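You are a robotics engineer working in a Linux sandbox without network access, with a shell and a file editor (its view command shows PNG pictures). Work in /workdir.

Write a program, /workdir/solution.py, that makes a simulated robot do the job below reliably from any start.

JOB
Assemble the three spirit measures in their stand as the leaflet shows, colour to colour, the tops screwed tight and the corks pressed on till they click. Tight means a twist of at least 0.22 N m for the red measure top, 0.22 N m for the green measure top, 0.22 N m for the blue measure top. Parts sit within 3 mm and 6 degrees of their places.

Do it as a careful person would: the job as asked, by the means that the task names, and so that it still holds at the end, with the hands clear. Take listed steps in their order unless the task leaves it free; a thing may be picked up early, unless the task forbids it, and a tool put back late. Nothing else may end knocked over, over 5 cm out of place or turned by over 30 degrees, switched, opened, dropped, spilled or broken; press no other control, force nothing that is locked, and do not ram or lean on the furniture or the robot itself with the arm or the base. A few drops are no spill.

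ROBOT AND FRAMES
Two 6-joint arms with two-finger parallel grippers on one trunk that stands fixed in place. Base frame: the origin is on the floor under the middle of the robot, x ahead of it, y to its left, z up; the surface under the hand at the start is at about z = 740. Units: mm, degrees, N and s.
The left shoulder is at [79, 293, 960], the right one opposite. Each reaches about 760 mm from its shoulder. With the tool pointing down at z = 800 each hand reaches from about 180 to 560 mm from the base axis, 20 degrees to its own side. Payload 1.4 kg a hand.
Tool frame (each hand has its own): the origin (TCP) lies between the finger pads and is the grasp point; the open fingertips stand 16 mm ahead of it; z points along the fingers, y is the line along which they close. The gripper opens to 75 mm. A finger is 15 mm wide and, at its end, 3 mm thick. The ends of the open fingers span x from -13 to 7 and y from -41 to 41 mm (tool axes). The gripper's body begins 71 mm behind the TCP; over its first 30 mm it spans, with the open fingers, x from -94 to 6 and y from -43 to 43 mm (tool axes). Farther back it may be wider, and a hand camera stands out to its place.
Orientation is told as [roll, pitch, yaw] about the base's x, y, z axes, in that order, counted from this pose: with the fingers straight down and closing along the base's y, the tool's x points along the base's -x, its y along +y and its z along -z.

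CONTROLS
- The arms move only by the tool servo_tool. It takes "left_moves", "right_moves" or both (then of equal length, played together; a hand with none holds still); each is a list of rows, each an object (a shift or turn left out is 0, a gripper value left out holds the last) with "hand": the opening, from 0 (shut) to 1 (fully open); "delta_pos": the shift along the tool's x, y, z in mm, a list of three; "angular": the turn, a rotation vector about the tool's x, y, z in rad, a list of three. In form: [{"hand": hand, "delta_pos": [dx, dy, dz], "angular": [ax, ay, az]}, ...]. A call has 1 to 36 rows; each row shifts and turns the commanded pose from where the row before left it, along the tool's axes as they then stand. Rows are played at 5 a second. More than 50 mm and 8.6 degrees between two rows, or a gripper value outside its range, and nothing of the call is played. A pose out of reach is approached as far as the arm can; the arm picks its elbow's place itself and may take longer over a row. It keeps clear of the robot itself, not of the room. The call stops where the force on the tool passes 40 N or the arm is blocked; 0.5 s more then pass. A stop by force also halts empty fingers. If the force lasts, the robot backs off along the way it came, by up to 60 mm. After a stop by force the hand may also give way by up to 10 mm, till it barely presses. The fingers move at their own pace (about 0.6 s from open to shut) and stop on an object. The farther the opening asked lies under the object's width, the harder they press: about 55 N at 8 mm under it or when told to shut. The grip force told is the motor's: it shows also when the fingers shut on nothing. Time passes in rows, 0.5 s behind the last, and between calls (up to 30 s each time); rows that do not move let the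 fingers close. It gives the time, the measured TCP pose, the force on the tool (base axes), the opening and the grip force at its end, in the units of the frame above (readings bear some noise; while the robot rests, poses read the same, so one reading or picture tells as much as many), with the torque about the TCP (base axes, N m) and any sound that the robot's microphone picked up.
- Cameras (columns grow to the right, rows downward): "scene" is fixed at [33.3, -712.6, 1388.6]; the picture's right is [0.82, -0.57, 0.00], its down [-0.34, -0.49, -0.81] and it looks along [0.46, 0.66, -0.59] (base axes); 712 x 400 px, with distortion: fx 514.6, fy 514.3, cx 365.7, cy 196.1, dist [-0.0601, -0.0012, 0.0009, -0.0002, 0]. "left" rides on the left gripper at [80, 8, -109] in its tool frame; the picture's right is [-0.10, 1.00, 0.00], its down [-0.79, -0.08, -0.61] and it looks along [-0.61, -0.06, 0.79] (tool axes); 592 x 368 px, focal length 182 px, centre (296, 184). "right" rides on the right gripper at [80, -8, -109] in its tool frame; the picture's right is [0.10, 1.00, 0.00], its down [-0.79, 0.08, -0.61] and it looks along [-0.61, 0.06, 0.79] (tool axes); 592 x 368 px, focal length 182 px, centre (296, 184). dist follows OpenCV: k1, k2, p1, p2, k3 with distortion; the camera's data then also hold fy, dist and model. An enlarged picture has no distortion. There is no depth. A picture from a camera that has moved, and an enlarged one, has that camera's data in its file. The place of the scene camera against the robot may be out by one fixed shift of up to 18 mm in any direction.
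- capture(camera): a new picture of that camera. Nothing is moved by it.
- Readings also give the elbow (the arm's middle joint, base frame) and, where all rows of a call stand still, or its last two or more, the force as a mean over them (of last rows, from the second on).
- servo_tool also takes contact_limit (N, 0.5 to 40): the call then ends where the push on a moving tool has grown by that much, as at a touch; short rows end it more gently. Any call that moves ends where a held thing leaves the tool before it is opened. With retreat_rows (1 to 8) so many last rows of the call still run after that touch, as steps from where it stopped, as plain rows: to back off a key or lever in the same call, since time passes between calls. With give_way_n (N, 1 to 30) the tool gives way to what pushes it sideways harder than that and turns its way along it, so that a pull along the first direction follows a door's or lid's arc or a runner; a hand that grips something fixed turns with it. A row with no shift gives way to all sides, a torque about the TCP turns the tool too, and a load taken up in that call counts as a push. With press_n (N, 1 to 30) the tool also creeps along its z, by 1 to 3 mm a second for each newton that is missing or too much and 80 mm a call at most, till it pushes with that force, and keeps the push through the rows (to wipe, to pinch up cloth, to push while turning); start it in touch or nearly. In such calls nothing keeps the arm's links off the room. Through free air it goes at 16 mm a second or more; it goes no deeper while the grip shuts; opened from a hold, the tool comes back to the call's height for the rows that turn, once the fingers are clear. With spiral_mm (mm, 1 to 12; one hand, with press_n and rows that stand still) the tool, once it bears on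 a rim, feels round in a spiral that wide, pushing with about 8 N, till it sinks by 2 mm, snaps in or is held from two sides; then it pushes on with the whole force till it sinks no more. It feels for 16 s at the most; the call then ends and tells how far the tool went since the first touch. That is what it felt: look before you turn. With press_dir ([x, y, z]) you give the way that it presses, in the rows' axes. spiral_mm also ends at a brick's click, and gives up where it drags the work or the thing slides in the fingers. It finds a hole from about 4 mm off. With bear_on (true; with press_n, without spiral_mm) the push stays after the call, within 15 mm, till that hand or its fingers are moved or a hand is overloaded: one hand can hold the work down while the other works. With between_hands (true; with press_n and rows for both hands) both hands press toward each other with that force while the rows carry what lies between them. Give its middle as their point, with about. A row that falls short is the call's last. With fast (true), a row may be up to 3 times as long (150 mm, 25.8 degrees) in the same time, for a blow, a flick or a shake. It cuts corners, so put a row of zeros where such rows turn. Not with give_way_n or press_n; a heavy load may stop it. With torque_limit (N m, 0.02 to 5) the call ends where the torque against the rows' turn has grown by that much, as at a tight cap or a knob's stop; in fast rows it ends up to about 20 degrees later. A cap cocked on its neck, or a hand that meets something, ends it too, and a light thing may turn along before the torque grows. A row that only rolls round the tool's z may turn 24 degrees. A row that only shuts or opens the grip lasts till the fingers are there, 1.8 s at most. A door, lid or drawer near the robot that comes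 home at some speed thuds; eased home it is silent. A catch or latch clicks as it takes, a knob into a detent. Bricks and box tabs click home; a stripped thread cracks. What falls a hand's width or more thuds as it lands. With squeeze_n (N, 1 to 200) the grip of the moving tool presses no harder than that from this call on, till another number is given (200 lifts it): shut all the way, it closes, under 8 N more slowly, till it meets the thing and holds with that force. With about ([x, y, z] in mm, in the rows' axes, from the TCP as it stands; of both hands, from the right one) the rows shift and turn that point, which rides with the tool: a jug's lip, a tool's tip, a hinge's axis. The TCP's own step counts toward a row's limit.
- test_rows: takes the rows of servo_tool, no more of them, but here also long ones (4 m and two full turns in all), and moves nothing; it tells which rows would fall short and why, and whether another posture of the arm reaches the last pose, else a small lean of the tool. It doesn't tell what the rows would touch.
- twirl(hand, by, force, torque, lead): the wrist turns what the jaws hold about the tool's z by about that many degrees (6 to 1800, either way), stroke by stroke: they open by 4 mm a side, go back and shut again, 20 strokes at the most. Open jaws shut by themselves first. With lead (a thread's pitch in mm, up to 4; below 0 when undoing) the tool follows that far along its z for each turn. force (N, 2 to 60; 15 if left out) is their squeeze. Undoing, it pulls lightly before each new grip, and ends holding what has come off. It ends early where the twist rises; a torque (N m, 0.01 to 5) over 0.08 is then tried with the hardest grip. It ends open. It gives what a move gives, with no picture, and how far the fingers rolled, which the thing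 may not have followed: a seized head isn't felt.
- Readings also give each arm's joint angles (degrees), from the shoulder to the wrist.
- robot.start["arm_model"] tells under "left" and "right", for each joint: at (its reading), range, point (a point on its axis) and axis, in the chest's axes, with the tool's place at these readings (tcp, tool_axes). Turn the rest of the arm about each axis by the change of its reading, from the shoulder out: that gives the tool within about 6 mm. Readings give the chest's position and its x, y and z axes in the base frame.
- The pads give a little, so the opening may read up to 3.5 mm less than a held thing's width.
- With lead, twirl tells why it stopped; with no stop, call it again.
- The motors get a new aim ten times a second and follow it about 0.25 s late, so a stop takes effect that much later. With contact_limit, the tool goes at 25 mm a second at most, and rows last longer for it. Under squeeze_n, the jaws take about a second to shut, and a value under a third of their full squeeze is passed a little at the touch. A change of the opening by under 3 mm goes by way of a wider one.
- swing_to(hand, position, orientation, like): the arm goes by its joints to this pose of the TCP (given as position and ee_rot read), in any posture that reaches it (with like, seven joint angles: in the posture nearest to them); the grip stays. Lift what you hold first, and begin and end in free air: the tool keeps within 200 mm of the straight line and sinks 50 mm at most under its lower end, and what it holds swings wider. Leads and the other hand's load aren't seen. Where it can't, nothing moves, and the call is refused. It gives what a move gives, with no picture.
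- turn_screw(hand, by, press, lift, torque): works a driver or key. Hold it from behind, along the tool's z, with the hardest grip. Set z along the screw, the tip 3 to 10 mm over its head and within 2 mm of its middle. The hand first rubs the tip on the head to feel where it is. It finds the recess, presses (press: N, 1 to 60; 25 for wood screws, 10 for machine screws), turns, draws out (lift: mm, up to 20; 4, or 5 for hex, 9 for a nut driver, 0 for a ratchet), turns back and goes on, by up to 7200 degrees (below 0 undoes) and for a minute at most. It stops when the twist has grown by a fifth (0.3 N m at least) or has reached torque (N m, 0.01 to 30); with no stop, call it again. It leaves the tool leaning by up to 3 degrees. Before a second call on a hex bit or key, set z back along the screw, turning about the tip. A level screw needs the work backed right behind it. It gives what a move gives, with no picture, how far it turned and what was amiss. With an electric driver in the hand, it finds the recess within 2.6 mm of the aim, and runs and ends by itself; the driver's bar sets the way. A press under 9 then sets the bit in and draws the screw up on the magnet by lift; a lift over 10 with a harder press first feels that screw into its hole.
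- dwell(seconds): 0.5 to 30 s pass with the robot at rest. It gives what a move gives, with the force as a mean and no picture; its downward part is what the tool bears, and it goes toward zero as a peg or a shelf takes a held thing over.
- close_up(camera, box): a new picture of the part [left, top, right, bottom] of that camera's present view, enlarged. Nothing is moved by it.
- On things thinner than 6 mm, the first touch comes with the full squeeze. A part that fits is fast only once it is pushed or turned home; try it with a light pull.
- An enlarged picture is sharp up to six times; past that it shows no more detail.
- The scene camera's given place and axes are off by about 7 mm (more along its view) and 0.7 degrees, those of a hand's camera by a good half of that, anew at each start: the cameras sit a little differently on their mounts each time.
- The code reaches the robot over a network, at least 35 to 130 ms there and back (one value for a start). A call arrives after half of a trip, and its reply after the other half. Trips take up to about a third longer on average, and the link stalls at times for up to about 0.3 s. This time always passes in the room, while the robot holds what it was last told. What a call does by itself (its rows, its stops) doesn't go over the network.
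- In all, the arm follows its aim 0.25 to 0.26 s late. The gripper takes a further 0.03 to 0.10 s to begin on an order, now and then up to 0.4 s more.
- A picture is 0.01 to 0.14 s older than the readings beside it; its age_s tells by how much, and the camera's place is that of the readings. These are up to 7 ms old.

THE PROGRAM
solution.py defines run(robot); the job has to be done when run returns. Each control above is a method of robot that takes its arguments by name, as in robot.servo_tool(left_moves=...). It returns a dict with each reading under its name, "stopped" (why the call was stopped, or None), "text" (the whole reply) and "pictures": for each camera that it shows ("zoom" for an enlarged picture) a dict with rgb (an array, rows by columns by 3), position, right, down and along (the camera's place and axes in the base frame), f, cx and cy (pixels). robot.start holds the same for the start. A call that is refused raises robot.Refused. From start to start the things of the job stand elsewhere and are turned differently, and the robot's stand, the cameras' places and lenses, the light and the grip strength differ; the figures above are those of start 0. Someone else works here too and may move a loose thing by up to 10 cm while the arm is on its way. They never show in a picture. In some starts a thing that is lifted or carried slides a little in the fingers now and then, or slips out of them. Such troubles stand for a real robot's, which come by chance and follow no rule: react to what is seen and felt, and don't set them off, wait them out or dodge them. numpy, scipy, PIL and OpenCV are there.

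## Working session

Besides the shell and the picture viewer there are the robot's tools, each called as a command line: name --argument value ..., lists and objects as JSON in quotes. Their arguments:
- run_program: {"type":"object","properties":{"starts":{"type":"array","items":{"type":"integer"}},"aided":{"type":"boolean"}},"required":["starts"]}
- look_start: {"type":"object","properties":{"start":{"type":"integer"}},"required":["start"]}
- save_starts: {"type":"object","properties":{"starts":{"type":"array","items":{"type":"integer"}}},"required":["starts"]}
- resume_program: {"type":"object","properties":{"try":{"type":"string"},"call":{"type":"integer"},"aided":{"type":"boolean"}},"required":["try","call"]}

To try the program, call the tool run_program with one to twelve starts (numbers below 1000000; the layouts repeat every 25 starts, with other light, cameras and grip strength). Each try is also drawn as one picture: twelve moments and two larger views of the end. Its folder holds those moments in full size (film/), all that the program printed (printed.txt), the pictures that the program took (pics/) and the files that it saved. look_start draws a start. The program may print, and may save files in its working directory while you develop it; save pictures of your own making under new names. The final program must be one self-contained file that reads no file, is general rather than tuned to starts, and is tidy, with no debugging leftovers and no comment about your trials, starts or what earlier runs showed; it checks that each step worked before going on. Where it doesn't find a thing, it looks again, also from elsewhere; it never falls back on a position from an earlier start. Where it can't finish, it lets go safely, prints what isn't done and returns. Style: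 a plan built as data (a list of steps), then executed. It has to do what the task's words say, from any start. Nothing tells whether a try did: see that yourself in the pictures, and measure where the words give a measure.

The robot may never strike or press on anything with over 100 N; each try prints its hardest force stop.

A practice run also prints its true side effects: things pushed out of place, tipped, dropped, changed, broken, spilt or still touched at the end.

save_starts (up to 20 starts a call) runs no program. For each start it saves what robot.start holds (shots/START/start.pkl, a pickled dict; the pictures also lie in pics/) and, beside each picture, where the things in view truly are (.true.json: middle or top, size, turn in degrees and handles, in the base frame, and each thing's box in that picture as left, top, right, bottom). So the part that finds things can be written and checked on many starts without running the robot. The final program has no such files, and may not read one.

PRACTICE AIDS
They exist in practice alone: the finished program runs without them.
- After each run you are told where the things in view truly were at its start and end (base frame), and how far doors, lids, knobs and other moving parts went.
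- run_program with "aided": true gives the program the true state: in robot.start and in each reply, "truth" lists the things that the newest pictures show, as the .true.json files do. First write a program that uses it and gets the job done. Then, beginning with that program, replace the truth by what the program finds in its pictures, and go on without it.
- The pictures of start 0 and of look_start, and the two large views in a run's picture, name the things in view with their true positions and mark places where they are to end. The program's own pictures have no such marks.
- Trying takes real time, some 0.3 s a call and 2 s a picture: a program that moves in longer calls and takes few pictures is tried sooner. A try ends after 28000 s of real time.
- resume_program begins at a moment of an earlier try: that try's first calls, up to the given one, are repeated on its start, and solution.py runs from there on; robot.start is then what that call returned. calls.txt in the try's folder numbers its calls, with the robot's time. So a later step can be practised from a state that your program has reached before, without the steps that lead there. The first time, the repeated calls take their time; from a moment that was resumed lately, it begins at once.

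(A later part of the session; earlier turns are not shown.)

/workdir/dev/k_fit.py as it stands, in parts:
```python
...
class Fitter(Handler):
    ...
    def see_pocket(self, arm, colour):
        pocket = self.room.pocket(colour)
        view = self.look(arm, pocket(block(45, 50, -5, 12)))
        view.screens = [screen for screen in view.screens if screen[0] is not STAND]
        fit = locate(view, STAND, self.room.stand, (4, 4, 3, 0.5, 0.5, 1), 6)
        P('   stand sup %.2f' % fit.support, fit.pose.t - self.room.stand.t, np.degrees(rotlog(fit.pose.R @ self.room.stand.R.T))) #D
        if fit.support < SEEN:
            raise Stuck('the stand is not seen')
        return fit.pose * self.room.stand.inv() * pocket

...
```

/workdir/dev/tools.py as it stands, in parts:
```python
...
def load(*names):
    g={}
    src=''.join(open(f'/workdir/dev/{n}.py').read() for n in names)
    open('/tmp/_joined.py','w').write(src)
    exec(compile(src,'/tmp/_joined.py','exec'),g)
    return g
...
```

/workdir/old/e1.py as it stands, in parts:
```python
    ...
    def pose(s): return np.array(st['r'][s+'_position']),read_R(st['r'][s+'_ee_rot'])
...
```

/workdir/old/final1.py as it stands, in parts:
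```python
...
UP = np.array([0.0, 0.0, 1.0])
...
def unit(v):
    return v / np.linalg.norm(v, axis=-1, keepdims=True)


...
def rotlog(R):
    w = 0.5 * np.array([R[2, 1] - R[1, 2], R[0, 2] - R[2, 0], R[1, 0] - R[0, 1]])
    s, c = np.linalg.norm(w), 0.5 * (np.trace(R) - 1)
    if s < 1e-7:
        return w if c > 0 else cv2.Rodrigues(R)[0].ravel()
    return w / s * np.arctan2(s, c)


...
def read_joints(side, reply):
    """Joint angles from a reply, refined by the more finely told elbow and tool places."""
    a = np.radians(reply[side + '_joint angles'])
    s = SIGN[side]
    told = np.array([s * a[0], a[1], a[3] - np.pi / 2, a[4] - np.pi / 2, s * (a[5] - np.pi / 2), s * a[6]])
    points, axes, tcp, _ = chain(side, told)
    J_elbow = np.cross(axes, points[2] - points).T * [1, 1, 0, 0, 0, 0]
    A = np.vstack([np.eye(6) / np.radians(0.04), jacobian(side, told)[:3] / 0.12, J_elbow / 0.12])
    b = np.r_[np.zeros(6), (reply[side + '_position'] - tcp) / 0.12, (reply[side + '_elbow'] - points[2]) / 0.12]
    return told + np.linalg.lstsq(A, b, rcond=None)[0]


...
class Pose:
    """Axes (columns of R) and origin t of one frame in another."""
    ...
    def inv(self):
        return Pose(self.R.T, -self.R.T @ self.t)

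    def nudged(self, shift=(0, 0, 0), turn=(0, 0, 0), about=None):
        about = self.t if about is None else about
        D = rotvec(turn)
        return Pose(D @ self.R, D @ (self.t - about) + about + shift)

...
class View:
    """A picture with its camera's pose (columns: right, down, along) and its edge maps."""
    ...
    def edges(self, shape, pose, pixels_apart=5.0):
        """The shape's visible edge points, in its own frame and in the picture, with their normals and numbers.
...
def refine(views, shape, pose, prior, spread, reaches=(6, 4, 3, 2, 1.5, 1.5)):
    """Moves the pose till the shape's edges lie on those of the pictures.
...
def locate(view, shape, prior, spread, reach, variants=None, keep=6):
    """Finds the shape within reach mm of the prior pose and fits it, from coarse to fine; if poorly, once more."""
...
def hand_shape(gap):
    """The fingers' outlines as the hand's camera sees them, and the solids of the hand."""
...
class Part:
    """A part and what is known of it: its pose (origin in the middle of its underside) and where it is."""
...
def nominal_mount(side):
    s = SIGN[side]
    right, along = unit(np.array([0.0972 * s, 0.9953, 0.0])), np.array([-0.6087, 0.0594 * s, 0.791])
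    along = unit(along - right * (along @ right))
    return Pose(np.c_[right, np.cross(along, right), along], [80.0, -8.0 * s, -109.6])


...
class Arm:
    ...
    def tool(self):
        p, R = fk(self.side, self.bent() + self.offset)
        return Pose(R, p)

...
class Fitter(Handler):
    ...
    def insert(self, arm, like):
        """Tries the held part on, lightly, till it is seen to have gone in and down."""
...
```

run_program --starts '[51,52,53,55,56,58,60,61,63,65,66,68]'

```text
start 51: the program ran to its end; ended at 2231 s after 1426 calls; force stops 0; side effects: none; picture: runs/033_start51/film.png
truly, at the start (base frame, mm): red measure body middle [436.0, 82.0, 781.0], turned 105.0 degrees; valve spool middle [433.0, -92.0, 750.0], turned -118.0 degrees; short sight glass middle [606.0, 101.0, 758.0], turned -113.0 degrees; green measure body middle [415.0, 277.0, 788.0], turned -13.0 degrees; valve spool middle [614.0, 18.0, 750.0], turned 90.0 degrees; medium sight glass middle [370.0, -225.0, 764.0], turned -32.0 degrees; blue measure body middle [341.0, 75.0, 797.0], turned -98.0 degrees; valve spool middle [643.0, -363.0, 750.0], turned -39.0 degrees; tall sight glass middle [773.0, 243.0, 774.0], turned 36.0 degrees; red measure top middle [398.0, -315.0, 757.0], turned -105.0 degrees; red collared cork middle [645.0, -435.0, 754.0], turned 134.0 degrees; green measure top middle [478.0, -285.0, 757.0], turned 8.0 degrees; green collared cork middle [423.0, -397.0, 754.0], turned 167.0 degrees; blue measure top middle [556.0, -354.0, 757.0], turned -158.0 degrees; blue collared cork middle [636.0, -133.0, 754.0], turned -61.0 degrees; pink pane middle [424.0, -878.0, 750.0], turned -54.0 degrees
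truly, at the end (base frame, mm): red measure body middle [550.0, 5.0, 789.0], turned 89.0 degrees; valve spool middle [549.0, -90.0, 803.0], turned -127.0 degrees; short sight glass middle [549.0, 4.0, 806.0], turned -160.0 degrees; green measure body middle [550.0, -90.0, 796.0], turned -91.0 degrees; valve spool middle [549.0, 4.0, 803.0], turned 18.0 degrees; medium sight glass middle [549.0, -90.0, 812.0], turned -36.0 degrees; blue measure body middle [550.0, -185.0, 805.0], turned -92.0 degrees; valve spool middle [550.0, -185.0, 803.0], turned -32.0 degrees; tall sight glass middle [550.0, -185.0, 822.0], turned -25.0 degrees; red measure top middle [550.0, 5.0, 841.0], turned -79.0 degrees; red collared cork middle [550.0, 5.0, 852.0], turned 179.0 degrees; green measure top middle [550.0, -90.0, 854.0], turned -36.0 degrees; green collared cork middle [550.0, -90.0, 865.0], turned -155.0 degrees; blue measure top middle [550.0, -185.0, 873.0], turned -147.0 degrees; blue collared cork middle [550.0, -185.0, 884.0], turned -60.0 degrees
The red top is screwed down with 0.44 N m.
The green top is screwed down with 0.51 N m.
The blue top is screwed down with 0.46 N m.
The three measures are assembled.

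start 52: the program ran to its end; ended at 2116 s after 1414 calls; force stops 0; side effects: none; picture: runs/033_start52/film.png
truly, at the start (base frame, mm): red measure body middle [649.0, 62.0, 781.0], turned 50.0 degrees; valve spool middle [661.0, 373.0, 750.0], turned -76.0 degrees; short sight glass middle [620.0, 190.0, 758.0], turned -163.0 degrees; green measure body middle [467.0, 220.0, 788.0], turned 68.0 degrees; valve spool middle [395.0, 138.0, 750.0], turned 53.0 degrees; medium sight glass middle [349.0, -15.0, 764.0], turned 5.0 degrees; blue measure body middle [307.0, 181.0, 797.0], turned 106.0 degrees; valve spool middle [441.0, 302.0, 750.0], turned 65.0 degrees; tall sight glass middle [387.0, 389.0, 774.0], turned -98.0 degrees; red measure top middle [700.0, -357.0, 757.0], turned 121.0 degrees; red collared cork middle [424.0, 52.0, 754.0], turned -50.0 degrees; green measure top middle [567.0, -274.0, 757.0], turned 168.0 degrees; green collared cork middle [425.0, -290.0, 754.0], turned 58.0 degrees; blue measure top middle [429.0, -151.0, 757.0], turned 140.0 degrees; blue collared cork middle [625.0, -128.0, 754.0], turned 66.0 degrees; pink pane middle [424.0, -778.0, 750.0], turned -54.0 degrees
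truly, at the end (base frame, mm): red measure body middle [550.0, 105.0, 789.0], turned 88.0 degrees; valve spool middle [550.0, -85.0, 803.0], turned -101.0 degrees; short sight glass middle [550.0, 105.0, 806.0], turned 163.0 degrees; green measure body middle [550.0, 10.0, 796.0], turned 88.0 degrees; valve spool middle [549.0, 10.0, 803.0], turned 50.0 degrees; medium sight glass middle [550.0, 10.0, 812.0], turned 26.0 degrees; blue measure body middle [550.0, -85.0, 805.0], turned 89.0 degrees; valve spool middle [550.0, 105.0, 803.0], turned 32.0 degrees; tall sight glass middle [549.0, -85.0, 822.0], turned -145.0 degrees; red measure top middle [550.0, 105.0, 841.0], turned 128.0 degrees; red collared cork middle [550.0, 105.0, 852.0], turned -36.0 degrees; green measure top middle [550.0, 10.0, 854.0], turned 153.0 degrees; green collared cork middle [550.0, 10.0, 865.0], turned 88.0 degrees; blue measure top middle [550.0, -85.0, 873.0], turned 94.0 degrees; blue collared cork middle [550.0, -85.0, 884.0], turned 30.0 degrees; pink pane middle [424.0, -778.0, 750.0], turned -54.0 degrees
The red top is screwed down with 0.50 N m.
The green top is screwed down with 0.55 N m.
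The blue top is screwed down with 0.46 N m.
The three measures are assembled.

start 53: the program ran to its end; ended at 2265 s after 1518 calls; force stops 0; side effects: none; picture: runs/033_start53/film.png
truly, at the start (base frame, mm): red measure body middle [444.0, 65.0, 781.0], turned 53.0 degrees; valve spool middle [379.0, 123.0, 750.0], turned 97.0 degrees; short sight glass middle [275.0, 171.0, 758.0], turned 120.0 degrees; green measure body middle [496.0, 250.0, 788.0], turned -130.0 degrees; valve spool middle [620.0, -5.0, 750.0], turned 175.0 degrees; medium sight glass middle [480.0, 349.0, 764.0], turned -159.0 degrees; blue measure body middle [687.0, 173.0, 797.0], turned -116.0 degrees; valve spool middle [509.0, -374.0, 750.0], turned -152.0 degrees; tall sight glass middle [440.0, -161.0, 774.0], turned -67.0 degrees; red measure top middle [505.0, -437.0, 757.0], turned -136.0 degrees; red collared cork middle [632.0, -435.0, 754.0], turned 12.0 degrees; green measure top middle [627.0, -328.0, 757.0], turned -83.0 degrees; green collared cork middle [437.0, -491.0, 754.0], turned 40.0 degrees; blue measure top middle [591.0, -603.0, 757.0], turned 132.0 degrees; blue collared cork middle [633.0, -157.0, 754.0], turned -156.0 degrees; scrap tray middle [510.0, 715.0, 753.0], turned -90.0 degrees
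truly, at the end (base frame, mm): red measure body middle [550.0, -45.0, 789.0], turned 88.0 degrees; valve spool middle [550.0, -45.0, 803.0], turned 72.0 degrees; short sight glass middle [550.0, -45.0, 806.0], turned 58.0 degrees; green measure body middle [550.0, -140.0, 796.0], turned -92.0 degrees; valve spool middle [550.0, -139.0, 803.0], turned 171.0 degrees; medium sight glass middle [550.0, -140.0, 812.0], turned 146.0 degrees; blue measure body middle [550.0, -235.0, 805.0], turned 88.0 degrees; valve spool middle [550.0, -235.0, 803.0], turned -73.0 degrees; tall sight glass middle [551.0, -236.0, 822.0], turned -84.0 degrees; red measure top middle [550.0, -45.0, 841.0], turned -116.0 degrees; red collared cork middle [550.0, -45.0, 852.0], turned 57.0 degrees; green measure top middle [550.0, -140.0, 854.0], turned -78.0 degrees; green collared cork middle [550.0, -140.0, 865.0], turned 78.0 degrees; blue measure top middle [550.0, -235.0, 873.0], turned 155.0 degrees; blue collared cork middle [550.0, -235.0, 884.0], turned -162.0 degrees; scrap tray middle [510.0, 715.0, 753.0], turned -90.0 degrees
The red top is screwed down with 0.58 N m.
The green top is screwed down with 0.62 N m.
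The blue top is screwed down with 0.44 N m.
The three measures are assembled.

start 55: the program ran to its end; ended at 2433 s after 1560 calls; force stops 0; side effects: none; picture: runs/033_start55/film.png
truly, at the start (base frame, mm): red measure body middle [503.0, 406.0, 781.0], turned -31.0 degrees; valve spool middle [669.0, 192.0, 750.0], turned 44.0 degrees; short sight glass middle [560.0, 564.0, 758.0], turned -56.0 degrees; green measure body middle [619.0, 384.0, 788.0], turned -98.0 degrees; valve spool middle [404.0, 115.0, 750.0], turned -22.0 degrees; medium sight glass middle [646.0, 280.0, 764.0], turned 134.0 degrees; blue measure body middle [444.0, 202.0, 797.0], turned -97.0 degrees; valve spool middle [656.0, -131.0, 750.0], turned 66.0 degrees; tall sight glass middle [544.0, 259.0, 774.0], turned 70.0 degrees; red measure top middle [521.0, -469.0, 757.0], turned -178.0 degrees; red collared cork middle [490.0, -260.0, 754.0], turned 131.0 degrees; green measure top middle [637.0, 53.0, 757.0], turned -155.0 degrees; green collared cork middle [364.0, 13.0, 754.0], turned -43.0 degrees; blue measure top middle [753.0, -220.0, 757.0], turned -94.0 degrees; blue collared cork middle [516.0, -171.0, 754.0], turned 80.0 degrees; pink pane middle [424.0, -728.0, 750.0], turned -54.0 degrees
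truly, at the end (base frame, mm): red measure body middle [550.0, 155.0, 789.0], turned -91.0 degrees; valve spool middle [550.0, 60.0, 803.0], turned 11.0 degrees; short sight glass middle [550.0, 155.0, 806.0], turned -102.0 degrees; green measure body middle [550.0, 60.0, 796.0], turned -92.0 degrees; valve spool middle [550.0, 155.0, 803.0], turned -8.0 degrees; medium sight glass middle [550.0, 60.0, 812.0], turned 99.0 degrees; blue measure body middle [550.0, -35.0, 805.0], turned -92.0 degrees; valve spool middle [550.0, -34.0, 803.0], turned 71.0 degrees; tall sight glass middle [550.0, -34.0, 822.0], turned 36.0 degrees; red measure top middle [550.0, 155.0, 841.0], turned -96.0 degrees; red collared cork middle [550.0, 155.0, 852.0], turned -177.0 degrees; green measure top middle [550.0, 60.0, 854.0], turned 176.0 degrees; green collared cork middle [550.0, 60.0, 865.0], turned -27.0 degrees; blue measure top middle [550.0, -35.0, 873.0], turned -97.0 degrees; blue collared cork middle [550.0, -35.0, 884.0], turned 96.0 degrees; pink pane middle [424.0, -728.0, 750.0], turned -54.0 degrees
The red top is screwed down with 0.42 N m.
The green top is screwed down with 0.63 N m.
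The blue top is screwed down with 0.47 N m.
The three measures are assembled.

start 56: the program ran to its end; ended at 2185 s after 1404 calls; force stops 0; side effects: none; picture: runs/033_start56/film.png
truly, at the start (base frame, mm): red measure body middle [703.0, 183.0, 781.0], turned 121.0 degrees; valve spool middle [311.0, -116.0, 750.0], turned -18.0 degrees; short sight glass middle [558.0, 249.0, 758.0], turned 56.0 degrees; green measure body middle [481.0, 400.0, 788.0], turned -131.0 degrees; valve spool middle [340.0, -8.0, 750.0], turned -35.0 degrees; medium sight glass middle [434.0, 42.0, 764.0], turned -86.0 degrees; blue measure body middle [303.0, 132.0, 797.0], turned 157.0 degrees; valve spool middle [410.0, 265.0, 750.0], turned -17.0 degrees; tall sight glass middle [409.0, 168.0, 774.0], turned -41.0 degrees; red measure top middle [456.0, -466.0, 757.0], turned 67.0 degrees; red collared cork middle [358.0, -420.0, 754.0], turned -35.0 degrees; green measure top middle [431.0, -167.0, 757.0], turned -131.0 degrees; green collared cork middle [548.0, -285.0, 754.0], turned -16.0 degrees; blue measure top middle [787.0, -454.0, 757.0], turned 109.0 degrees; blue collared cork middle [349.0, -62.0, 754.0], turned 81.0 degrees
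truly, at the end (base frame, mm): red measure body middle [550.0, 55.0, 789.0], turned 88.0 degrees; valve spool middle [550.0, -135.0, 803.0], turned -40.0 degrees; short sight glass middle [550.0, 55.0, 806.0], turned 18.0 degrees; green measure body middle [550.0, -40.0, 796.0], turned -92.0 degrees; valve spool middle [550.0, 55.0, 803.0], turned 1.0 degrees; medium sight glass middle [550.0, -40.0, 812.0], turned -118.0 degrees; blue measure body middle [550.0, -135.0, 805.0], turned 88.0 degrees; valve spool middle [550.0, -39.0, 803.0], turned -47.0 degrees; tall sight glass middle [550.0, -134.0, 822.0], turned -86.0 degrees; red measure top middle [550.0, 55.0, 841.0], turned 124.0 degrees; red collared cork middle [550.0, 55.0, 852.0], turned 19.0 degrees; green measure top middle [550.0, -40.0, 854.0], turned -173.0 degrees; green collared cork middle [550.0, -40.0, 865.0], turned 15.0 degrees; blue measure top middle [550.0, -135.0, 873.0], turned 111.0 degrees; blue collared cork middle [550.0, -135.0, 884.0], turned 59.0 degrees
The red top is screwed down with 0.85 N m.
The green top is screwed down with 0.51 N m.
The blue top is screwed down with 0.75 N m.
The three measures are assembled.

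start 58: the program ran to its end; ended at 2712 s after 1672 calls; force stops 0; side effects: none; picture: runs/033_start58/film.png
truly, at the start (base frame, mm): red measure body middle [697.0, 389.0, 781.0], turned -118.0 degrees; valve spool middle [652.0, 69.0, 750.0], turned 151.0 degrees; short sight glass middle [473.0, 217.0, 758.0], turned 91.0 degrees; green measure body middle [320.0, 464.0, 788.0], turned -86.0 degrees; valve spool middle [394.0, 339.0, 750.0], turned -83.0 degrees; medium sight glass middle [413.0, 400.0, 764.0], turned -151.0 degrees; blue measure body middle [487.0, 319.0, 797.0], turned -41.0 degrees; valve spool middle [447.0, 25.0, 750.0], turned 172.0 degrees; tall sight glass middle [325.0, 129.0, 774.0], turned -58.0 degrees; red measure top middle [613.0, -188.0, 757.0], turned -47.0 degrees; red collared cork middle [424.0, 134.0, 754.0], turned -101.0 degrees; green measure top middle [484.0, -367.0, 757.0], turned 13.0 degrees; green collared cork middle [384.0, -190.0, 754.0], turned -95.0 degrees; blue measure top middle [449.0, -72.0, 757.0], turned -28.0 degrees; blue collared cork middle [460.0, -266.0, 754.0], turned 170.0 degrees; pink pane middle [424.0, -728.0, 750.0], turned -54.0 degrees
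truly, at the end (base frame, mm): red measure body middle [278.0, 28.0, 761.0], turned -145.0 degrees; valve spool middle [550.0, -34.0, 803.0], turned 104.0 degrees; short sight glass middle [288.0, 14.0, 761.0], turned 35.0 degrees; green measure body middle [550.0, 60.0, 796.0], turned -92.0 degrees; valve spool middle [286.0, 17.0, 760.0], turned -147.0 degrees; medium sight glass middle [549.0, 60.0, 812.0], turned -151.0 degrees; blue measure body middle [550.0, -34.0, 805.0], turned -91.0 degrees; valve spool middle [550.0, 60.0, 803.0], turned -160.0 degrees; tall sight glass middle [550.0, -34.0, 822.0], turned -85.0 degrees; red measure top middle [308.0, -14.0, 761.0], turned 31.0 degrees; red collared cork middle [314.0, -23.0, 762.0], turned -145.0 degrees; green measure top middle [550.0, 60.0, 854.0], turned 30.0 degrees; green collared cork middle [550.0, 60.0, 865.0], turned -66.0 degrees; blue measure top middle [550.0, -34.0, 873.0], turned -47.0 degrees; blue collared cork middle [550.0, -34.0, 884.0], turned 163.0 degrees; pink pane middle [424.0, -728.0, 750.0], turned -54.0 degrees
The red top is screwed down with 0.43 N m.
The green top is screwed down with 0.45 N m.
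The blue top is screwed down with 0.48 N m.
Not done: fitting the cork of the red measure (the red cork is not seen where it was).
Not done: checking the red measure (an earlier step failed).

start 60: the program ran to its end; ended at 2295 s after 1467 calls; force stops 0; side effects: none; picture: runs/033_start60/film.png
truly, at the start (base frame, mm): red measure body middle [672.0, 273.0, 781.0], turned -31.0 degrees; valve spool middle [459.0, -273.0, 750.0], turned 16.0 degrees; short sight glass middle [259.0, -38.0, 758.0], turned 175.0 degrees; green measure body middle [397.0, 166.0, 788.0], turned -147.0 degrees; valve spool middle [452.0, -220.0, 750.0], turned 132.0 degrees; medium sight glass middle [438.0, -37.0, 764.0], turned -79.0 degrees; blue measure body middle [448.0, 309.0, 797.0], turned -39.0 degrees; valve spool middle [382.0, 31.0, 750.0], turned 152.0 degrees; tall sight glass middle [649.0, 77.0, 774.0], turned -59.0 degrees; red measure top middle [614.0, -338.0, 757.0], turned 101.0 degrees; red collared cork middle [466.0, -141.0, 754.0], turned 52.0 degrees; green measure top middle [421.0, -412.0, 757.0], turned 11.0 degrees; green collared cork middle [341.0, -182.0, 754.0], turned 120.0 degrees; blue measure top middle [646.0, -80.0, 757.0], turned -17.0 degrees; blue collared cork middle [656.0, -151.0, 754.0], turned -35.0 degrees
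truly, at the end (base frame, mm): red measure body middle [550.0, 5.0, 789.0], turned -92.0 degrees; valve spool middle [550.0, -185.0, 803.0], turned 29.0 degrees; short sight glass middle [550.0, 4.0, 806.0], turned -150.0 degrees; green measure body middle [550.0, -90.0, 796.0], turned 88.0 degrees; valve spool middle [550.0, -90.0, 803.0], turned 152.0 degrees; medium sight glass middle [550.0, -89.0, 812.0], turned -109.0 degrees; blue measure body middle [550.0, -185.0, 805.0], turned -92.0 degrees; valve spool middle [550.0, 4.0, 803.0], turned 127.0 degrees; tall sight glass middle [550.0, -185.0, 822.0], turned -98.0 degrees; red measure top middle [550.0, 5.0, 841.0], turned 134.0 degrees; red collared cork middle [550.0, 5.0, 852.0], turned 81.0 degrees; green measure top middle [550.0, -90.0, 854.0], turned 27.0 degrees; green collared cork middle [550.0, -90.0, 865.0], turned 121.0 degrees; blue measure top middle [550.0, -185.0, 873.0], turned -9.0 degrees; blue collared cork middle [550.0, -185.0, 884.0], turned -80.0 degrees
The red top is screwed down with 0.88 N m.
The green top is screwed down with 0.58 N m.
The blue top is screwed down with 0.43 N m.
The three measures are assembled.

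start 61: the program ran to its end; ended at 2515 s after 1672 calls; force stops 0; side effects: none; picture: runs/033_start61/film.png
truly, at the start (base frame, mm): red measure body middle [604.0, 421.0, 781.0], turned 36.0 degrees; valve spool middle [548.0, 73.0, 750.0], turned -71.0 degrees; short sight glass middle [467.0, 380.0, 758.0], turned -89.0 degrees; green measure body middle [437.0, 229.0, 788.0], turned 4.0 degrees; valve spool middle [460.0, -329.0, 750.0], turned -100.0 degrees; medium sight glass middle [680.0, -34.0, 764.0], turned -65.0 degrees; blue measure body middle [465.0, 68.0, 797.0], turned 77.0 degrees; valve spool middle [510.0, -426.0, 750.0], turned 108.0 degrees; tall sight glass middle [659.0, 186.0, 774.0], turned 95.0 degrees; red measure top middle [263.0, -190.0, 757.0], turned 91.0 degrees; red collared cork middle [396.0, -279.0, 754.0], turned -43.0 degrees; green measure top middle [688.0, -112.0, 757.0], turned 76.0 degrees; green collared cork middle [508.0, -222.0, 754.0], turned 92.0 degrees; blue measure top middle [417.0, -157.0, 757.0], turned -16.0 degrees; blue collared cork middle [707.0, -512.0, 754.0], turned -71.0 degrees
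truly, at the end (base frame, mm): red measure body middle [600.0, 5.0, 789.0], turned -92.0 degrees; valve spool middle [600.0, 4.0, 803.0], turned -59.0 degrees; short sight glass middle [600.0, 5.0, 806.0], turned -129.0 degrees; green measure body middle [600.0, -89.0, 796.0], turned -92.0 degrees; valve spool middle [601.0, -184.0, 803.0], turned -78.0 degrees; medium sight glass middle [600.0, -90.0, 812.0], turned -73.0 degrees; blue measure body middle [600.0, -184.0, 805.0], turned 88.0 degrees; valve spool middle [600.0, -89.0, 803.0], turned 144.0 degrees; tall sight glass middle [600.0, -184.0, 822.0], turned 19.0 degrees; red measure top middle [600.0, 5.0, 841.0], turned 120.0 degrees; red collared cork middle [600.0, 5.0, 852.0], turned -21.0 degrees; green measure top middle [600.0, -89.0, 854.0], turned 56.0 degrees; green collared cork middle [600.0, -89.0, 865.0], turned 107.0 degrees; blue measure top middle [600.0, -184.0, 873.0], turned -39.0 degrees; blue collared cork middle [600.0, -184.0, 884.0], turned -40.0 degrees
The red top is screwed down with 0.45 N m.
The green top is screwed down with 0.54 N m.
The blue top is screwed down with 0.42 N m.
The three measures are assembled.

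start 63: the program ran to its end; ended at 2187 s after 1495 calls; force stops 0; side effects: none; picture: runs/033_start63/film.png
truly, at the start (base frame, mm): red measure body middle [445.0, -189.0, 781.0], turned -63.0 degrees; valve spool middle [367.0, -202.0, 750.0], turned 101.0 degrees; short sight glass middle [451.0, -43.0, 758.0], turned -176.0 degrees; green measure body middle [380.0, 322.0, 788.0], turned -171.0 degrees; valve spool middle [504.0, 97.0, 750.0], turned -103.0 degrees; medium sight glass middle [399.0, 105.0, 764.0], turned 177.0 degrees; blue measure body middle [286.0, -59.0, 797.0], turned 45.0 degrees; valve spool middle [453.0, -343.0, 750.0], turned -9.0 degrees; tall sight glass middle [539.0, 267.0, 774.0], turned 62.0 degrees; red measure top middle [646.0, -224.0, 757.0], turned 86.0 degrees; red collared cork middle [647.0, -52.0, 754.0], turned 132.0 degrees; green measure top middle [394.0, -363.0, 757.0], turned 113.0 degrees; green collared cork middle [609.0, -383.0, 754.0], turned -174.0 degrees; blue measure top middle [692.0, -471.0, 757.0], turned -142.0 degrees; blue collared cork middle [394.0, -507.0, 754.0], turned 78.0 degrees; scrap tray middle [510.0, 715.0, 753.0], turned -90.0 degrees
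truly, at the end (base frame, mm): red measure body middle [550.0, -45.0, 789.0], turned -91.0 degrees; valve spool middle [550.0, -140.0, 803.0], turned 99.0 degrees; short sight glass middle [549.0, -45.0, 806.0], turned -178.0 degrees; green measure body middle [550.0, -140.0, 796.0], turned 88.0 degrees; valve spool middle [549.0, -45.0, 803.0], turned -119.0 degrees; medium sight glass middle [550.0, -140.0, 812.0], turned 138.0 degrees; blue measure body middle [550.0, -235.0, 805.0], turned -92.0 degrees; valve spool middle [550.0, -235.0, 803.0], turned 6.0 degrees; tall sight glass middle [550.0, -235.0, 822.0], turned -44.0 degrees; red measure top middle [550.0, -45.0, 841.0], turned 73.0 degrees; red collared cork middle [550.0, -45.0, 852.0], turned 156.0 degrees; green measure top middle [550.0, -140.0, 854.0], turned 106.0 degrees; green collared cork middle [550.0, -140.0, 865.0], turned -151.0 degrees; blue measure top middle [550.0, -235.0, 873.0], turned -143.0 degrees; blue collared cork middle [550.0, -235.0, 884.0], turned 116.0 degrees; scrap tray middle [510.0, 715.0, 753.0], turned -90.0 degrees
The red top is screwed down with 0.50 N m.
The green top is screwed down with 0.43 N m.
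The blue top is screwed down with 0.42 N m.
The three measures are assembled.

start 65: the program ran to its end; ended at 2218 s after 1426 calls; force stops 0; side effects: none; picture: runs/033_start65/film.png
truly, at the start (base frame, mm): red measure body middle [276.0, 259.0, 781.0], turned 16.0 degrees; valve spool middle [519.0, -297.0, 750.0], turned -6.0 degrees; short sight glass middle [449.0, 5.0, 758.0], turned 1.0 degrees; green measure body middle [546.0, 322.0, 788.0], turned 96.0 degrees; valve spool middle [468.0, 217.0, 750.0], turned 166.0 degrees; medium sight glass middle [624.0, 60.0, 764.0], turned -174.0 degrees; blue measure body middle [364.0, 31.0, 797.0], turned -173.0 degrees; valve spool middle [634.0, -49.0, 750.0], turned -5.0 degrees; tall sight glass middle [405.0, 160.0, 774.0], turned -80.0 degrees; red measure top middle [538.0, -540.0, 757.0], turned -36.0 degrees; red collared cork middle [569.0, -345.0, 754.0], turned 2.0 degrees; green measure top middle [400.0, -92.0, 757.0], turned 96.0 degrees; green collared cork middle [704.0, -448.0, 754.0], turned -133.0 degrees; blue measure top middle [540.0, -450.0, 757.0], turned 155.0 degrees; blue collared cork middle [468.0, -330.0, 754.0], turned 5.0 degrees
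truly, at the end (base frame, mm): red measure body middle [550.0, 5.0, 789.0], turned 89.0 degrees; valve spool middle [550.0, -90.0, 803.0], turned -42.0 degrees; short sight glass middle [550.0, 5.0, 806.0], turned -20.0 degrees; green measure body middle [550.0, -90.0, 796.0], turned 88.0 degrees; valve spool middle [550.0, 5.0, 803.0], turned -178.0 degrees; medium sight glass middle [550.0, -90.0, 812.0], turned -165.0 degrees; blue measure body middle [550.0, -185.0, 805.0], turned 88.0 degrees; valve spool middle [550.0, -185.0, 803.0], turned -25.0 degrees; tall sight glass middle [550.0, -185.0, 822.0], turned -129.0 degrees; red measure top middle [550.0, 5.0, 841.0], turned -17.0 degrees; red collared cork middle [550.0, 5.0, 852.0], turned 38.0 degrees; green measure top middle [550.0, -90.0, 854.0], turned 49.0 degrees; green collared cork middle [550.0, -90.0, 865.0], turned -105.0 degrees; blue measure top middle [550.0, -185.0, 873.0], turned -174.0 degrees; blue collared cork middle [550.0, -185.0, 884.0], turned 26.0 degrees
The red top is screwed down with 0.49 N m.
The green top is screwed down with 0.46 N m.
The blue top is screwed down with 0.76 N m.
The three measures are assembled.

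start 66: the program ran to its end; ended at 2175 s after 1444 calls; force stops 0; side effects: none; picture: runs/033_start66/film.png
truly, at the start (base frame, mm): red measure body middle [476.0, 521.0, 781.0], turned 87.0 degrees; valve spool middle [565.0, 333.0, 750.0], turned -32.0 degrees; short sight glass middle [599.0, 246.0, 758.0], turned -43.0 degrees; green measure body middle [498.0, 404.0, 788.0], turned -136.0 degrees; valve spool middle [470.0, 167.0, 750.0], turned 1.0 degrees; medium sight glass middle [640.0, 126.0, 764.0], turned -59.0 degrees; blue measure body middle [401.0, 310.0, 797.0], turned -22.0 degrees; valve spool middle [424.0, 199.0, 750.0], turned 158.0 degrees; tall sight glass middle [338.0, 167.0, 774.0], turned -165.0 degrees; red measure top middle [244.0, -281.0, 757.0], turned -158.0 degrees; red collared cork middle [447.0, -213.0, 754.0], turned 62.0 degrees; green measure top middle [321.0, -76.0, 757.0], turned 54.0 degrees; green collared cork middle [376.0, -446.0, 754.0], turned -155.0 degrees; blue measure top middle [664.0, 4.0, 757.0], turned 83.0 degrees; blue collared cork middle [475.0, 105.0, 754.0], turned 114.0 degrees
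truly, at the end (base frame, mm): red measure body middle [550.0, 105.0, 789.0], turned 88.0 degrees; valve spool middle [550.0, -84.0, 803.0], turned -64.0 degrees; short sight glass middle [550.0, 106.0, 806.0], turned -77.0 degrees; green measure body middle [550.0, 10.0, 796.0], turned -92.0 degrees; valve spool middle [550.0, 10.0, 803.0], turned -9.0 degrees; medium sight glass middle [550.0, 10.0, 812.0], turned -93.0 degrees; blue measure body middle [550.0, -85.0, 805.0], turned -91.0 degrees; valve spool middle [550.0, 105.0, 803.0], turned 140.0 degrees; tall sight glass middle [550.0, -84.0, 822.0], turned 157.0 degrees; red measure top middle [550.0, 105.0, 841.0], turned -94.0 degrees; red collared cork middle [550.0, 105.0, 852.0], turned 91.0 degrees; green measure top middle [550.0, 10.0, 854.0], turned 73.0 degrees; green collared cork middle [550.0, 10.0, 865.0], turned -111.0 degrees; blue measure top middle [550.0, -85.0, 873.0], turned 72.0 degrees; blue collared cork middle [550.0, -85.0, 884.0], turned 134.0 degrees
The red top is screwed down with 0.46 N m.
The green top is screwed down with 0.45 N m.
The blue top is screwed down with 0.48 N m.
The three measures are assembled.

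start 68: the program ran to its end; ended at 2319 s after 1553 calls; force stops 0; side effects: none; picture: runs/033_start68/film.png
truly, at the start (base frame, mm): red measure body middle [558.0, 138.0, 781.0], turned -97.0 degrees; valve spool middle [460.0, 106.0, 750.0], turned -164.0 degrees; short sight glass middle [501.0, 244.0, 758.0], turned -84.0 degrees; green measure body middle [542.0, 412.0, 788.0], turned -68.0 degrees; valve spool middle [467.0, -68.0, 750.0], turned -73.0 degrees; medium sight glass middle [433.0, 46.0, 764.0], turned 172.0 degrees; blue measure body middle [652.0, 57.0, 797.0], turned 159.0 degrees; valve spool middle [315.0, 116.0, 750.0], turned -76.0 degrees; tall sight glass middle [361.0, -89.0, 774.0], turned 32.0 degrees; red measure top middle [550.0, -436.0, 757.0], turned 88.0 degrees; red collared cork middle [665.0, -138.0, 754.0], turned -89.0 degrees; green measure top middle [627.0, -354.0, 757.0], turned 167.0 degrees; green collared cork middle [499.0, -312.0, 754.0], turned -147.0 degrees; blue measure top middle [437.0, -182.0, 757.0], turned 78.0 degrees; blue collared cork middle [431.0, -399.0, 754.0], turned -63.0 degrees
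truly, at the end (base frame, mm): red measure body middle [550.0, 5.0, 789.0], turned -92.0 degrees; valve spool middle [550.0, -90.0, 803.0], turned -150.0 degrees; short sight glass middle [550.0, 5.0, 806.0], turned -110.0 degrees; green measure body middle [550.0, -90.0, 796.0], turned -92.0 degrees; valve spool middle [550.0, -184.0, 803.0], turned -45.0 degrees; medium sight glass middle [550.0, -90.0, 812.0], turned 148.0 degrees; blue measure body middle [550.0, -185.0, 805.0], turned 88.0 degrees; valve spool middle [550.0, 4.0, 803.0], turned -64.0 degrees; tall sight glass middle [549.0, -184.0, 822.0], turned 7.0 degrees; red measure top middle [550.0, 5.0, 841.0], turned 95.0 degrees; red collared cork middle [550.0, 5.0, 852.0], turned -38.0 degrees; green measure top middle [550.0, -90.0, 854.0], turned 155.0 degrees; green collared cork middle [550.0, -90.0, 865.0], turned -124.0 degrees; blue measure top middle [550.0, -185.0, 873.0], turned 60.0 degrees; blue collared cork middle [550.0, -185.0, 884.0], turned -33.0 degrees; scrap tray middle [510.0, 765.0, 753.0], turned -90.0 degrees
The red top is screwed down with 0.58 N m.
The green top is screwed down with 0.50 N m.
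The blue top is screwed down with 0.43 N m.
The three measures are assembled.
```

```bash
cd /workdir; python3 - <<'E'
import glob,os,cv2,json,numpy as np
d='runs/033_start58'
N=sorted(int(os.path.basename(f).split('_')[0]) for f in glob.glob(d+'/pics/*_zoom.png'))
print(N[-150:])
print(os.listdir(d+'/film'))
sel=N[-132:-72]
def sheet(sel,name,cols=8):
    ims=[]
    for n in sel:
        im=cv2.resize(cv2.imread(f'{d}/pics/{n:03d}_zoom.png'),(200,124),interpolation=cv2.INTER_AREA); cv2.putText(im,str(n),(3,14),0,0.5,(0,255,255),1); ims.append(im)
    while len(ims)%cols: ims.append(ims[0]*0)
    cv2.imwrite(name,np.vstack([np.hstack(ims[i:i+cols]) for i in range(0,len(ims),cols)]))
sheet(N[-136:-56],'pics/m.png')
E
```

```text
[1164, 1165, 1171, 1172, 1178, 1179, 1189, 1190, 1196, 1197, 1204, 1205, 1215, 1216, 1231, 1232, 1251, 1252, 1268, 1269, 1284, 1285, 1306, 1307, 1315, 1317, 1319, 1327, 1330, 1331, 1332, 1333, 1337, 1338, 1340, 1341, 1342, 1343, 1346, 1347, 1352, 1353, 1355, 1356, 1366, 1367, 1377, 1378, 1385, 1386, 1392, 1393, 1402, 1403, 1409, 1410, 1416, 1417, 1423, 1424, 1440, 1441, 1456, 1457, 1472, 1473, 1488, 1489, 1506, 1507, 1514, 1515, 1522, 1524, 1526, 1531, 1534, 1535, 1539, 1540, 1543, 1544, 1546, 1547, 1549, 1550, 1551, 1556, 1557, 1558, 1563, 1564, 1565, 1570, 1571, 1572, 1584, 1593, 1594, 1595, 1596, 1597, 1598, 1601, 1605, 1614, 1616, 1618, 1626, 1629, 1630, 1639, 1640, 1646, 1647, 1649, 1650, 1652, 1653, 1660, 1661, 1669, 1671, 1673, 1677, 1684, 1685, 1689, 1691, 1693, 1697, 1700, 1701, 1705, 1706, 1708, 1709, 1711, 1712, 1719, 1720, 1726, 1729, 1730, 1733, 1734, 1739, 1740, 1743, 1744]
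['02_131s.png', '09_2090s.png', '08_1529s.png', '03_265s.png', '05_737s.png', '00_0s.png', '07_1243s.png', '04_426s.png', '10_2445s.png', '01_77s.png', '11_2712s.png', '06_908s.png']
```

View /workdir/pics/m.png

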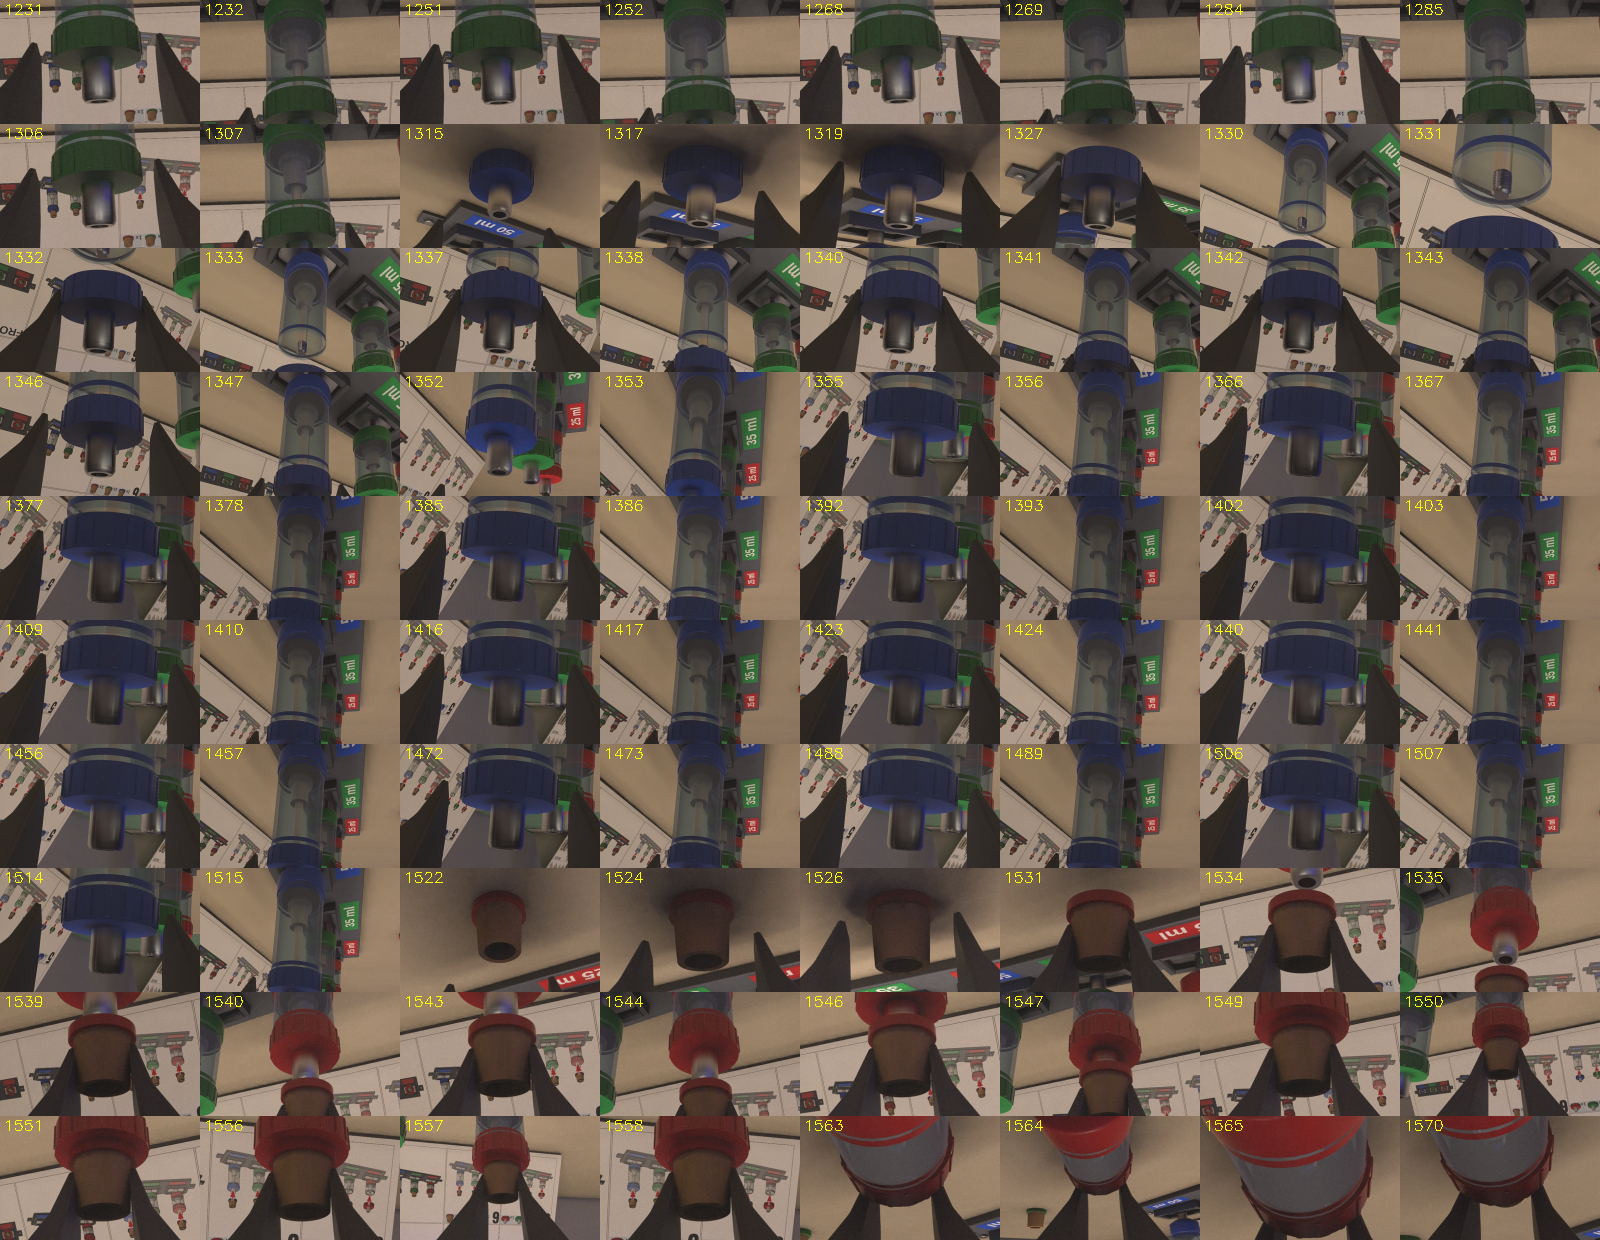

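```bash
cd /workdir; cat > /tmp/c58.py <<'E'
import sys; sys.path.insert(0,'/workdir/old'); 
from final1 import *
import json
d='/workdir/runs/033_start58/pics'
part=Part('cork','red')
mount=nominal_mount('left')
def V(n,gap=24.5):
    j=json.load(open(f'{d}/{n}_zoom.json')); rgb=cv2.imread(f'{d}/{n}_zoom.png')[...,::-1].copy()
    cam=Pose(np.c_[j['right'],j['down'],j['along']],j['position']); return View(rgb,cam,j['f'],j['cx'],j['cy']),cam
v,cam=V(1539); print(cam.t, v.rgb.mean((0,1)))
best=None
ray=unit(v.ray(v.size/2))
for dist in (125,135,145,155):
    prior=Pose(t=cam.t+dist*ray-UP*14); f=locate(v,part.shape,prior,(8,8,8,4,4,4),8)
    if best is None or f.support>best.support: best=f
rel=cam.inv()*best.pose; print('1539',best.support)
ims=[]
for n in (1539,1543,1546,1549,1551,1556,1558):
    v,cam=V(n); tool=cam*mount.inv(); 
    exp=cam*rel
    mid=tool.inv()(exp.t); tool=tool.nudged(tool.R[:,1]*mid[1])
    v.screens=[(hand_shape(24)[1],tool)]
    f=locate(v,part.shape,exp,(3,3,3,2,2,3),5)
    g=refine([v],part.shape,exp,exp,(3,3,3,2,2,3),(4,3,2,1.5))
    print(n,'sup %.2f'%f.support,f.count,(f.pose.t-exp.t).round(1),np.degrees(rotlog(f.pose.R@exp.R.T)).round(1),'| from expected %.2f'%g.support,(g.pose.t-exp.t).round(1))
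    im=np.clip(v.rgb*1.8,0,255).astype(np.uint8)
    for p,c in ((exp,(0,255,0)),(f.pose,(255,255,0))):
        for u in v.edges(part.shape,p,9)[1]: cv2.circle(im,tuple(int(x) for x in u),1,c,-1)
    ims.append(im[...,::-1])
cv2.imwrite('/workdir/pics/m.png',np.hstack([cv2.resize(ims[i],(592,368)) for i in (2,3)]))
E
python3 /tmp/c58.py; for r in 031_start26 031_start28 031_start30; do awk '/^FIT .* cork/{f=1} /^CHECKPOINT/{f=0} f && /DIP|  at |HEARD|press/ {printf "%s | ", substr($0,1,30)} /SITS .* cork/&&f{print ""}' runs/$r/out.txt | cut -c1-260; done
```

```text
[430.6 198.2 943.1] [110.05566062  92.62761641  82.51180137]
1539 0.5273295430770106
1539 sup 0.57 296 [-0.  0.  0.] [-0.  0.  0.] | from expected 0.57 [-0.  0.  0.]
1543 sup 0.57 297 [-0.1  0.   0. ] [ 0.  0. -0.] | from expected 0.57 [-0.1  0.   0. ]
1546 sup 0.54 296 [-0.1 -0.   0. ] [-0.  0. -0.] | from expected 0.54 [-0.1 -0.   0. ]
1549 sup 0.40 296 [ 0.  -0.1  0. ] [-0.3 -0.4 -0. ] | from expected 0.40 [ 0.  -0.1  0. ]
1551 sup 0.41 295 [ 0.  -0.1  0. ] [-0.3 -0.4 -0. ] | from expected 0.41 [-0.  -0.1  0. ]
1556 sup 0.39 296 [ 0.1 -0.  -0. ] [ 0.1 -0.6  0.1] | from expected 0.39 [ 0.1 -0.  -0. ]
1558 sup 0.39 296 [ 0.1 -0.  -0. ] [ 0.1 -0.7  0.1] | from expected 0.39 [ 0.1 -0.  -0. ]
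  at [-0.59 -0.09 15.35] tilt  |   DIP cork bias 0.0 over -4.6  |   at [ 0.05 -0.14  3.35] tilt  |   press 3 lag [-0.08  0.84  0. |   press 5 lag [-0.09  1.67  0. | HEARD snap 2303.5 |   press 7 lag [-0.04  2.36  1. | 
  at [-0.64 -0.12 14.29] tilt  |   DIP cork bias 0.0 over -5.7  |   at [-0.05  0.39  1.56] tilt  |   press 3 lag [ 0.06  0.91  0. |   press 5 lag [-0.    1.64  0. | HEARD snap 2450.8 |   press 7 lag [ 0.05  2.34  1. | 
  at [-0.6   0.26 14.95] tilt  |   DIP cork bias 0.0 over -5.1  |   at [ 0.15 -0.29  2.98] tilt  |   press 3 lag [-0.01  0.74  0. |   press 5 lag [-0.03  1.4   0. | HEARD snap 2500.4 |   press 7 lag [-0.05  2.    1. | 
  at [-0.51  0.04 16.11] tilt  |   DIP cork bias 0.0 over -3.9  |   at [ 0.34 -0.11  1.68] tilt  |   press 3 lag [ 0.08  0.74  0. |   press 5 lag [ 0.08  1.47  0. | HEARD snap 2539.5 |   press 7 lag [ 0.07  2.19  0. | 
  at [-0.27 -0.43 16.77] tilt  |   DIP cork bias 0.0 over -3.2  |   at [-0.58 -0.21  1.5 ] tilt  |   press 3 lag [-0.15  0.86  0. |   press 5 lag [-0.13  1.42  0. | HEARD snap 2590.1 |   press 7 lag [-0.06  2.1   1. | 
  at [-0.28  0.51 18.06] tilt  |   DIP cork bias 0.0 over -1.9  |   at [-0.58 -0.28  2.21] tilt  |   press 3 lag [0.15 0.77 0.35  |   press 5 lag [0.17 1.39 0.64  | HEARD snap 2643.8 |   press 7 lag [0.03 2.   0.94  | 
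  at [-0.87  0.17 15.73] tilt  |   DIP cork bias 0.0 over -4.3  |   at [0.14 0.35 1.53] tilt 0.2 | HEARD snap 2263.8 |   press 3 lag [-0.01  0.64  0. | 
  at [-0.96  0.33 11.24] tilt  |   DIP cork bias 0.0 over -8.8  |   at [0.33 0.35 1.58] tilt 1.1 |   press 3 lag [-0.09  0.87  0. |   press 5 lag [-0.09  1.55  0. | HEARD snap 2330.6 |   press 7 lag [-0.04  2.23  1. | 
  at [-0.12 -0.25 13.57] tilt  |   DIP cork bias 0.0 over -6.4  |   at [-0.02  0.52  1.69] tilt  |   press 3 lag [-0.05  0.74  0. |   press 5 lag [-0.07  1.48  0. | HEARD snap 2451.0 |   press 7 lag [-0.05  2.16  1. | 
```

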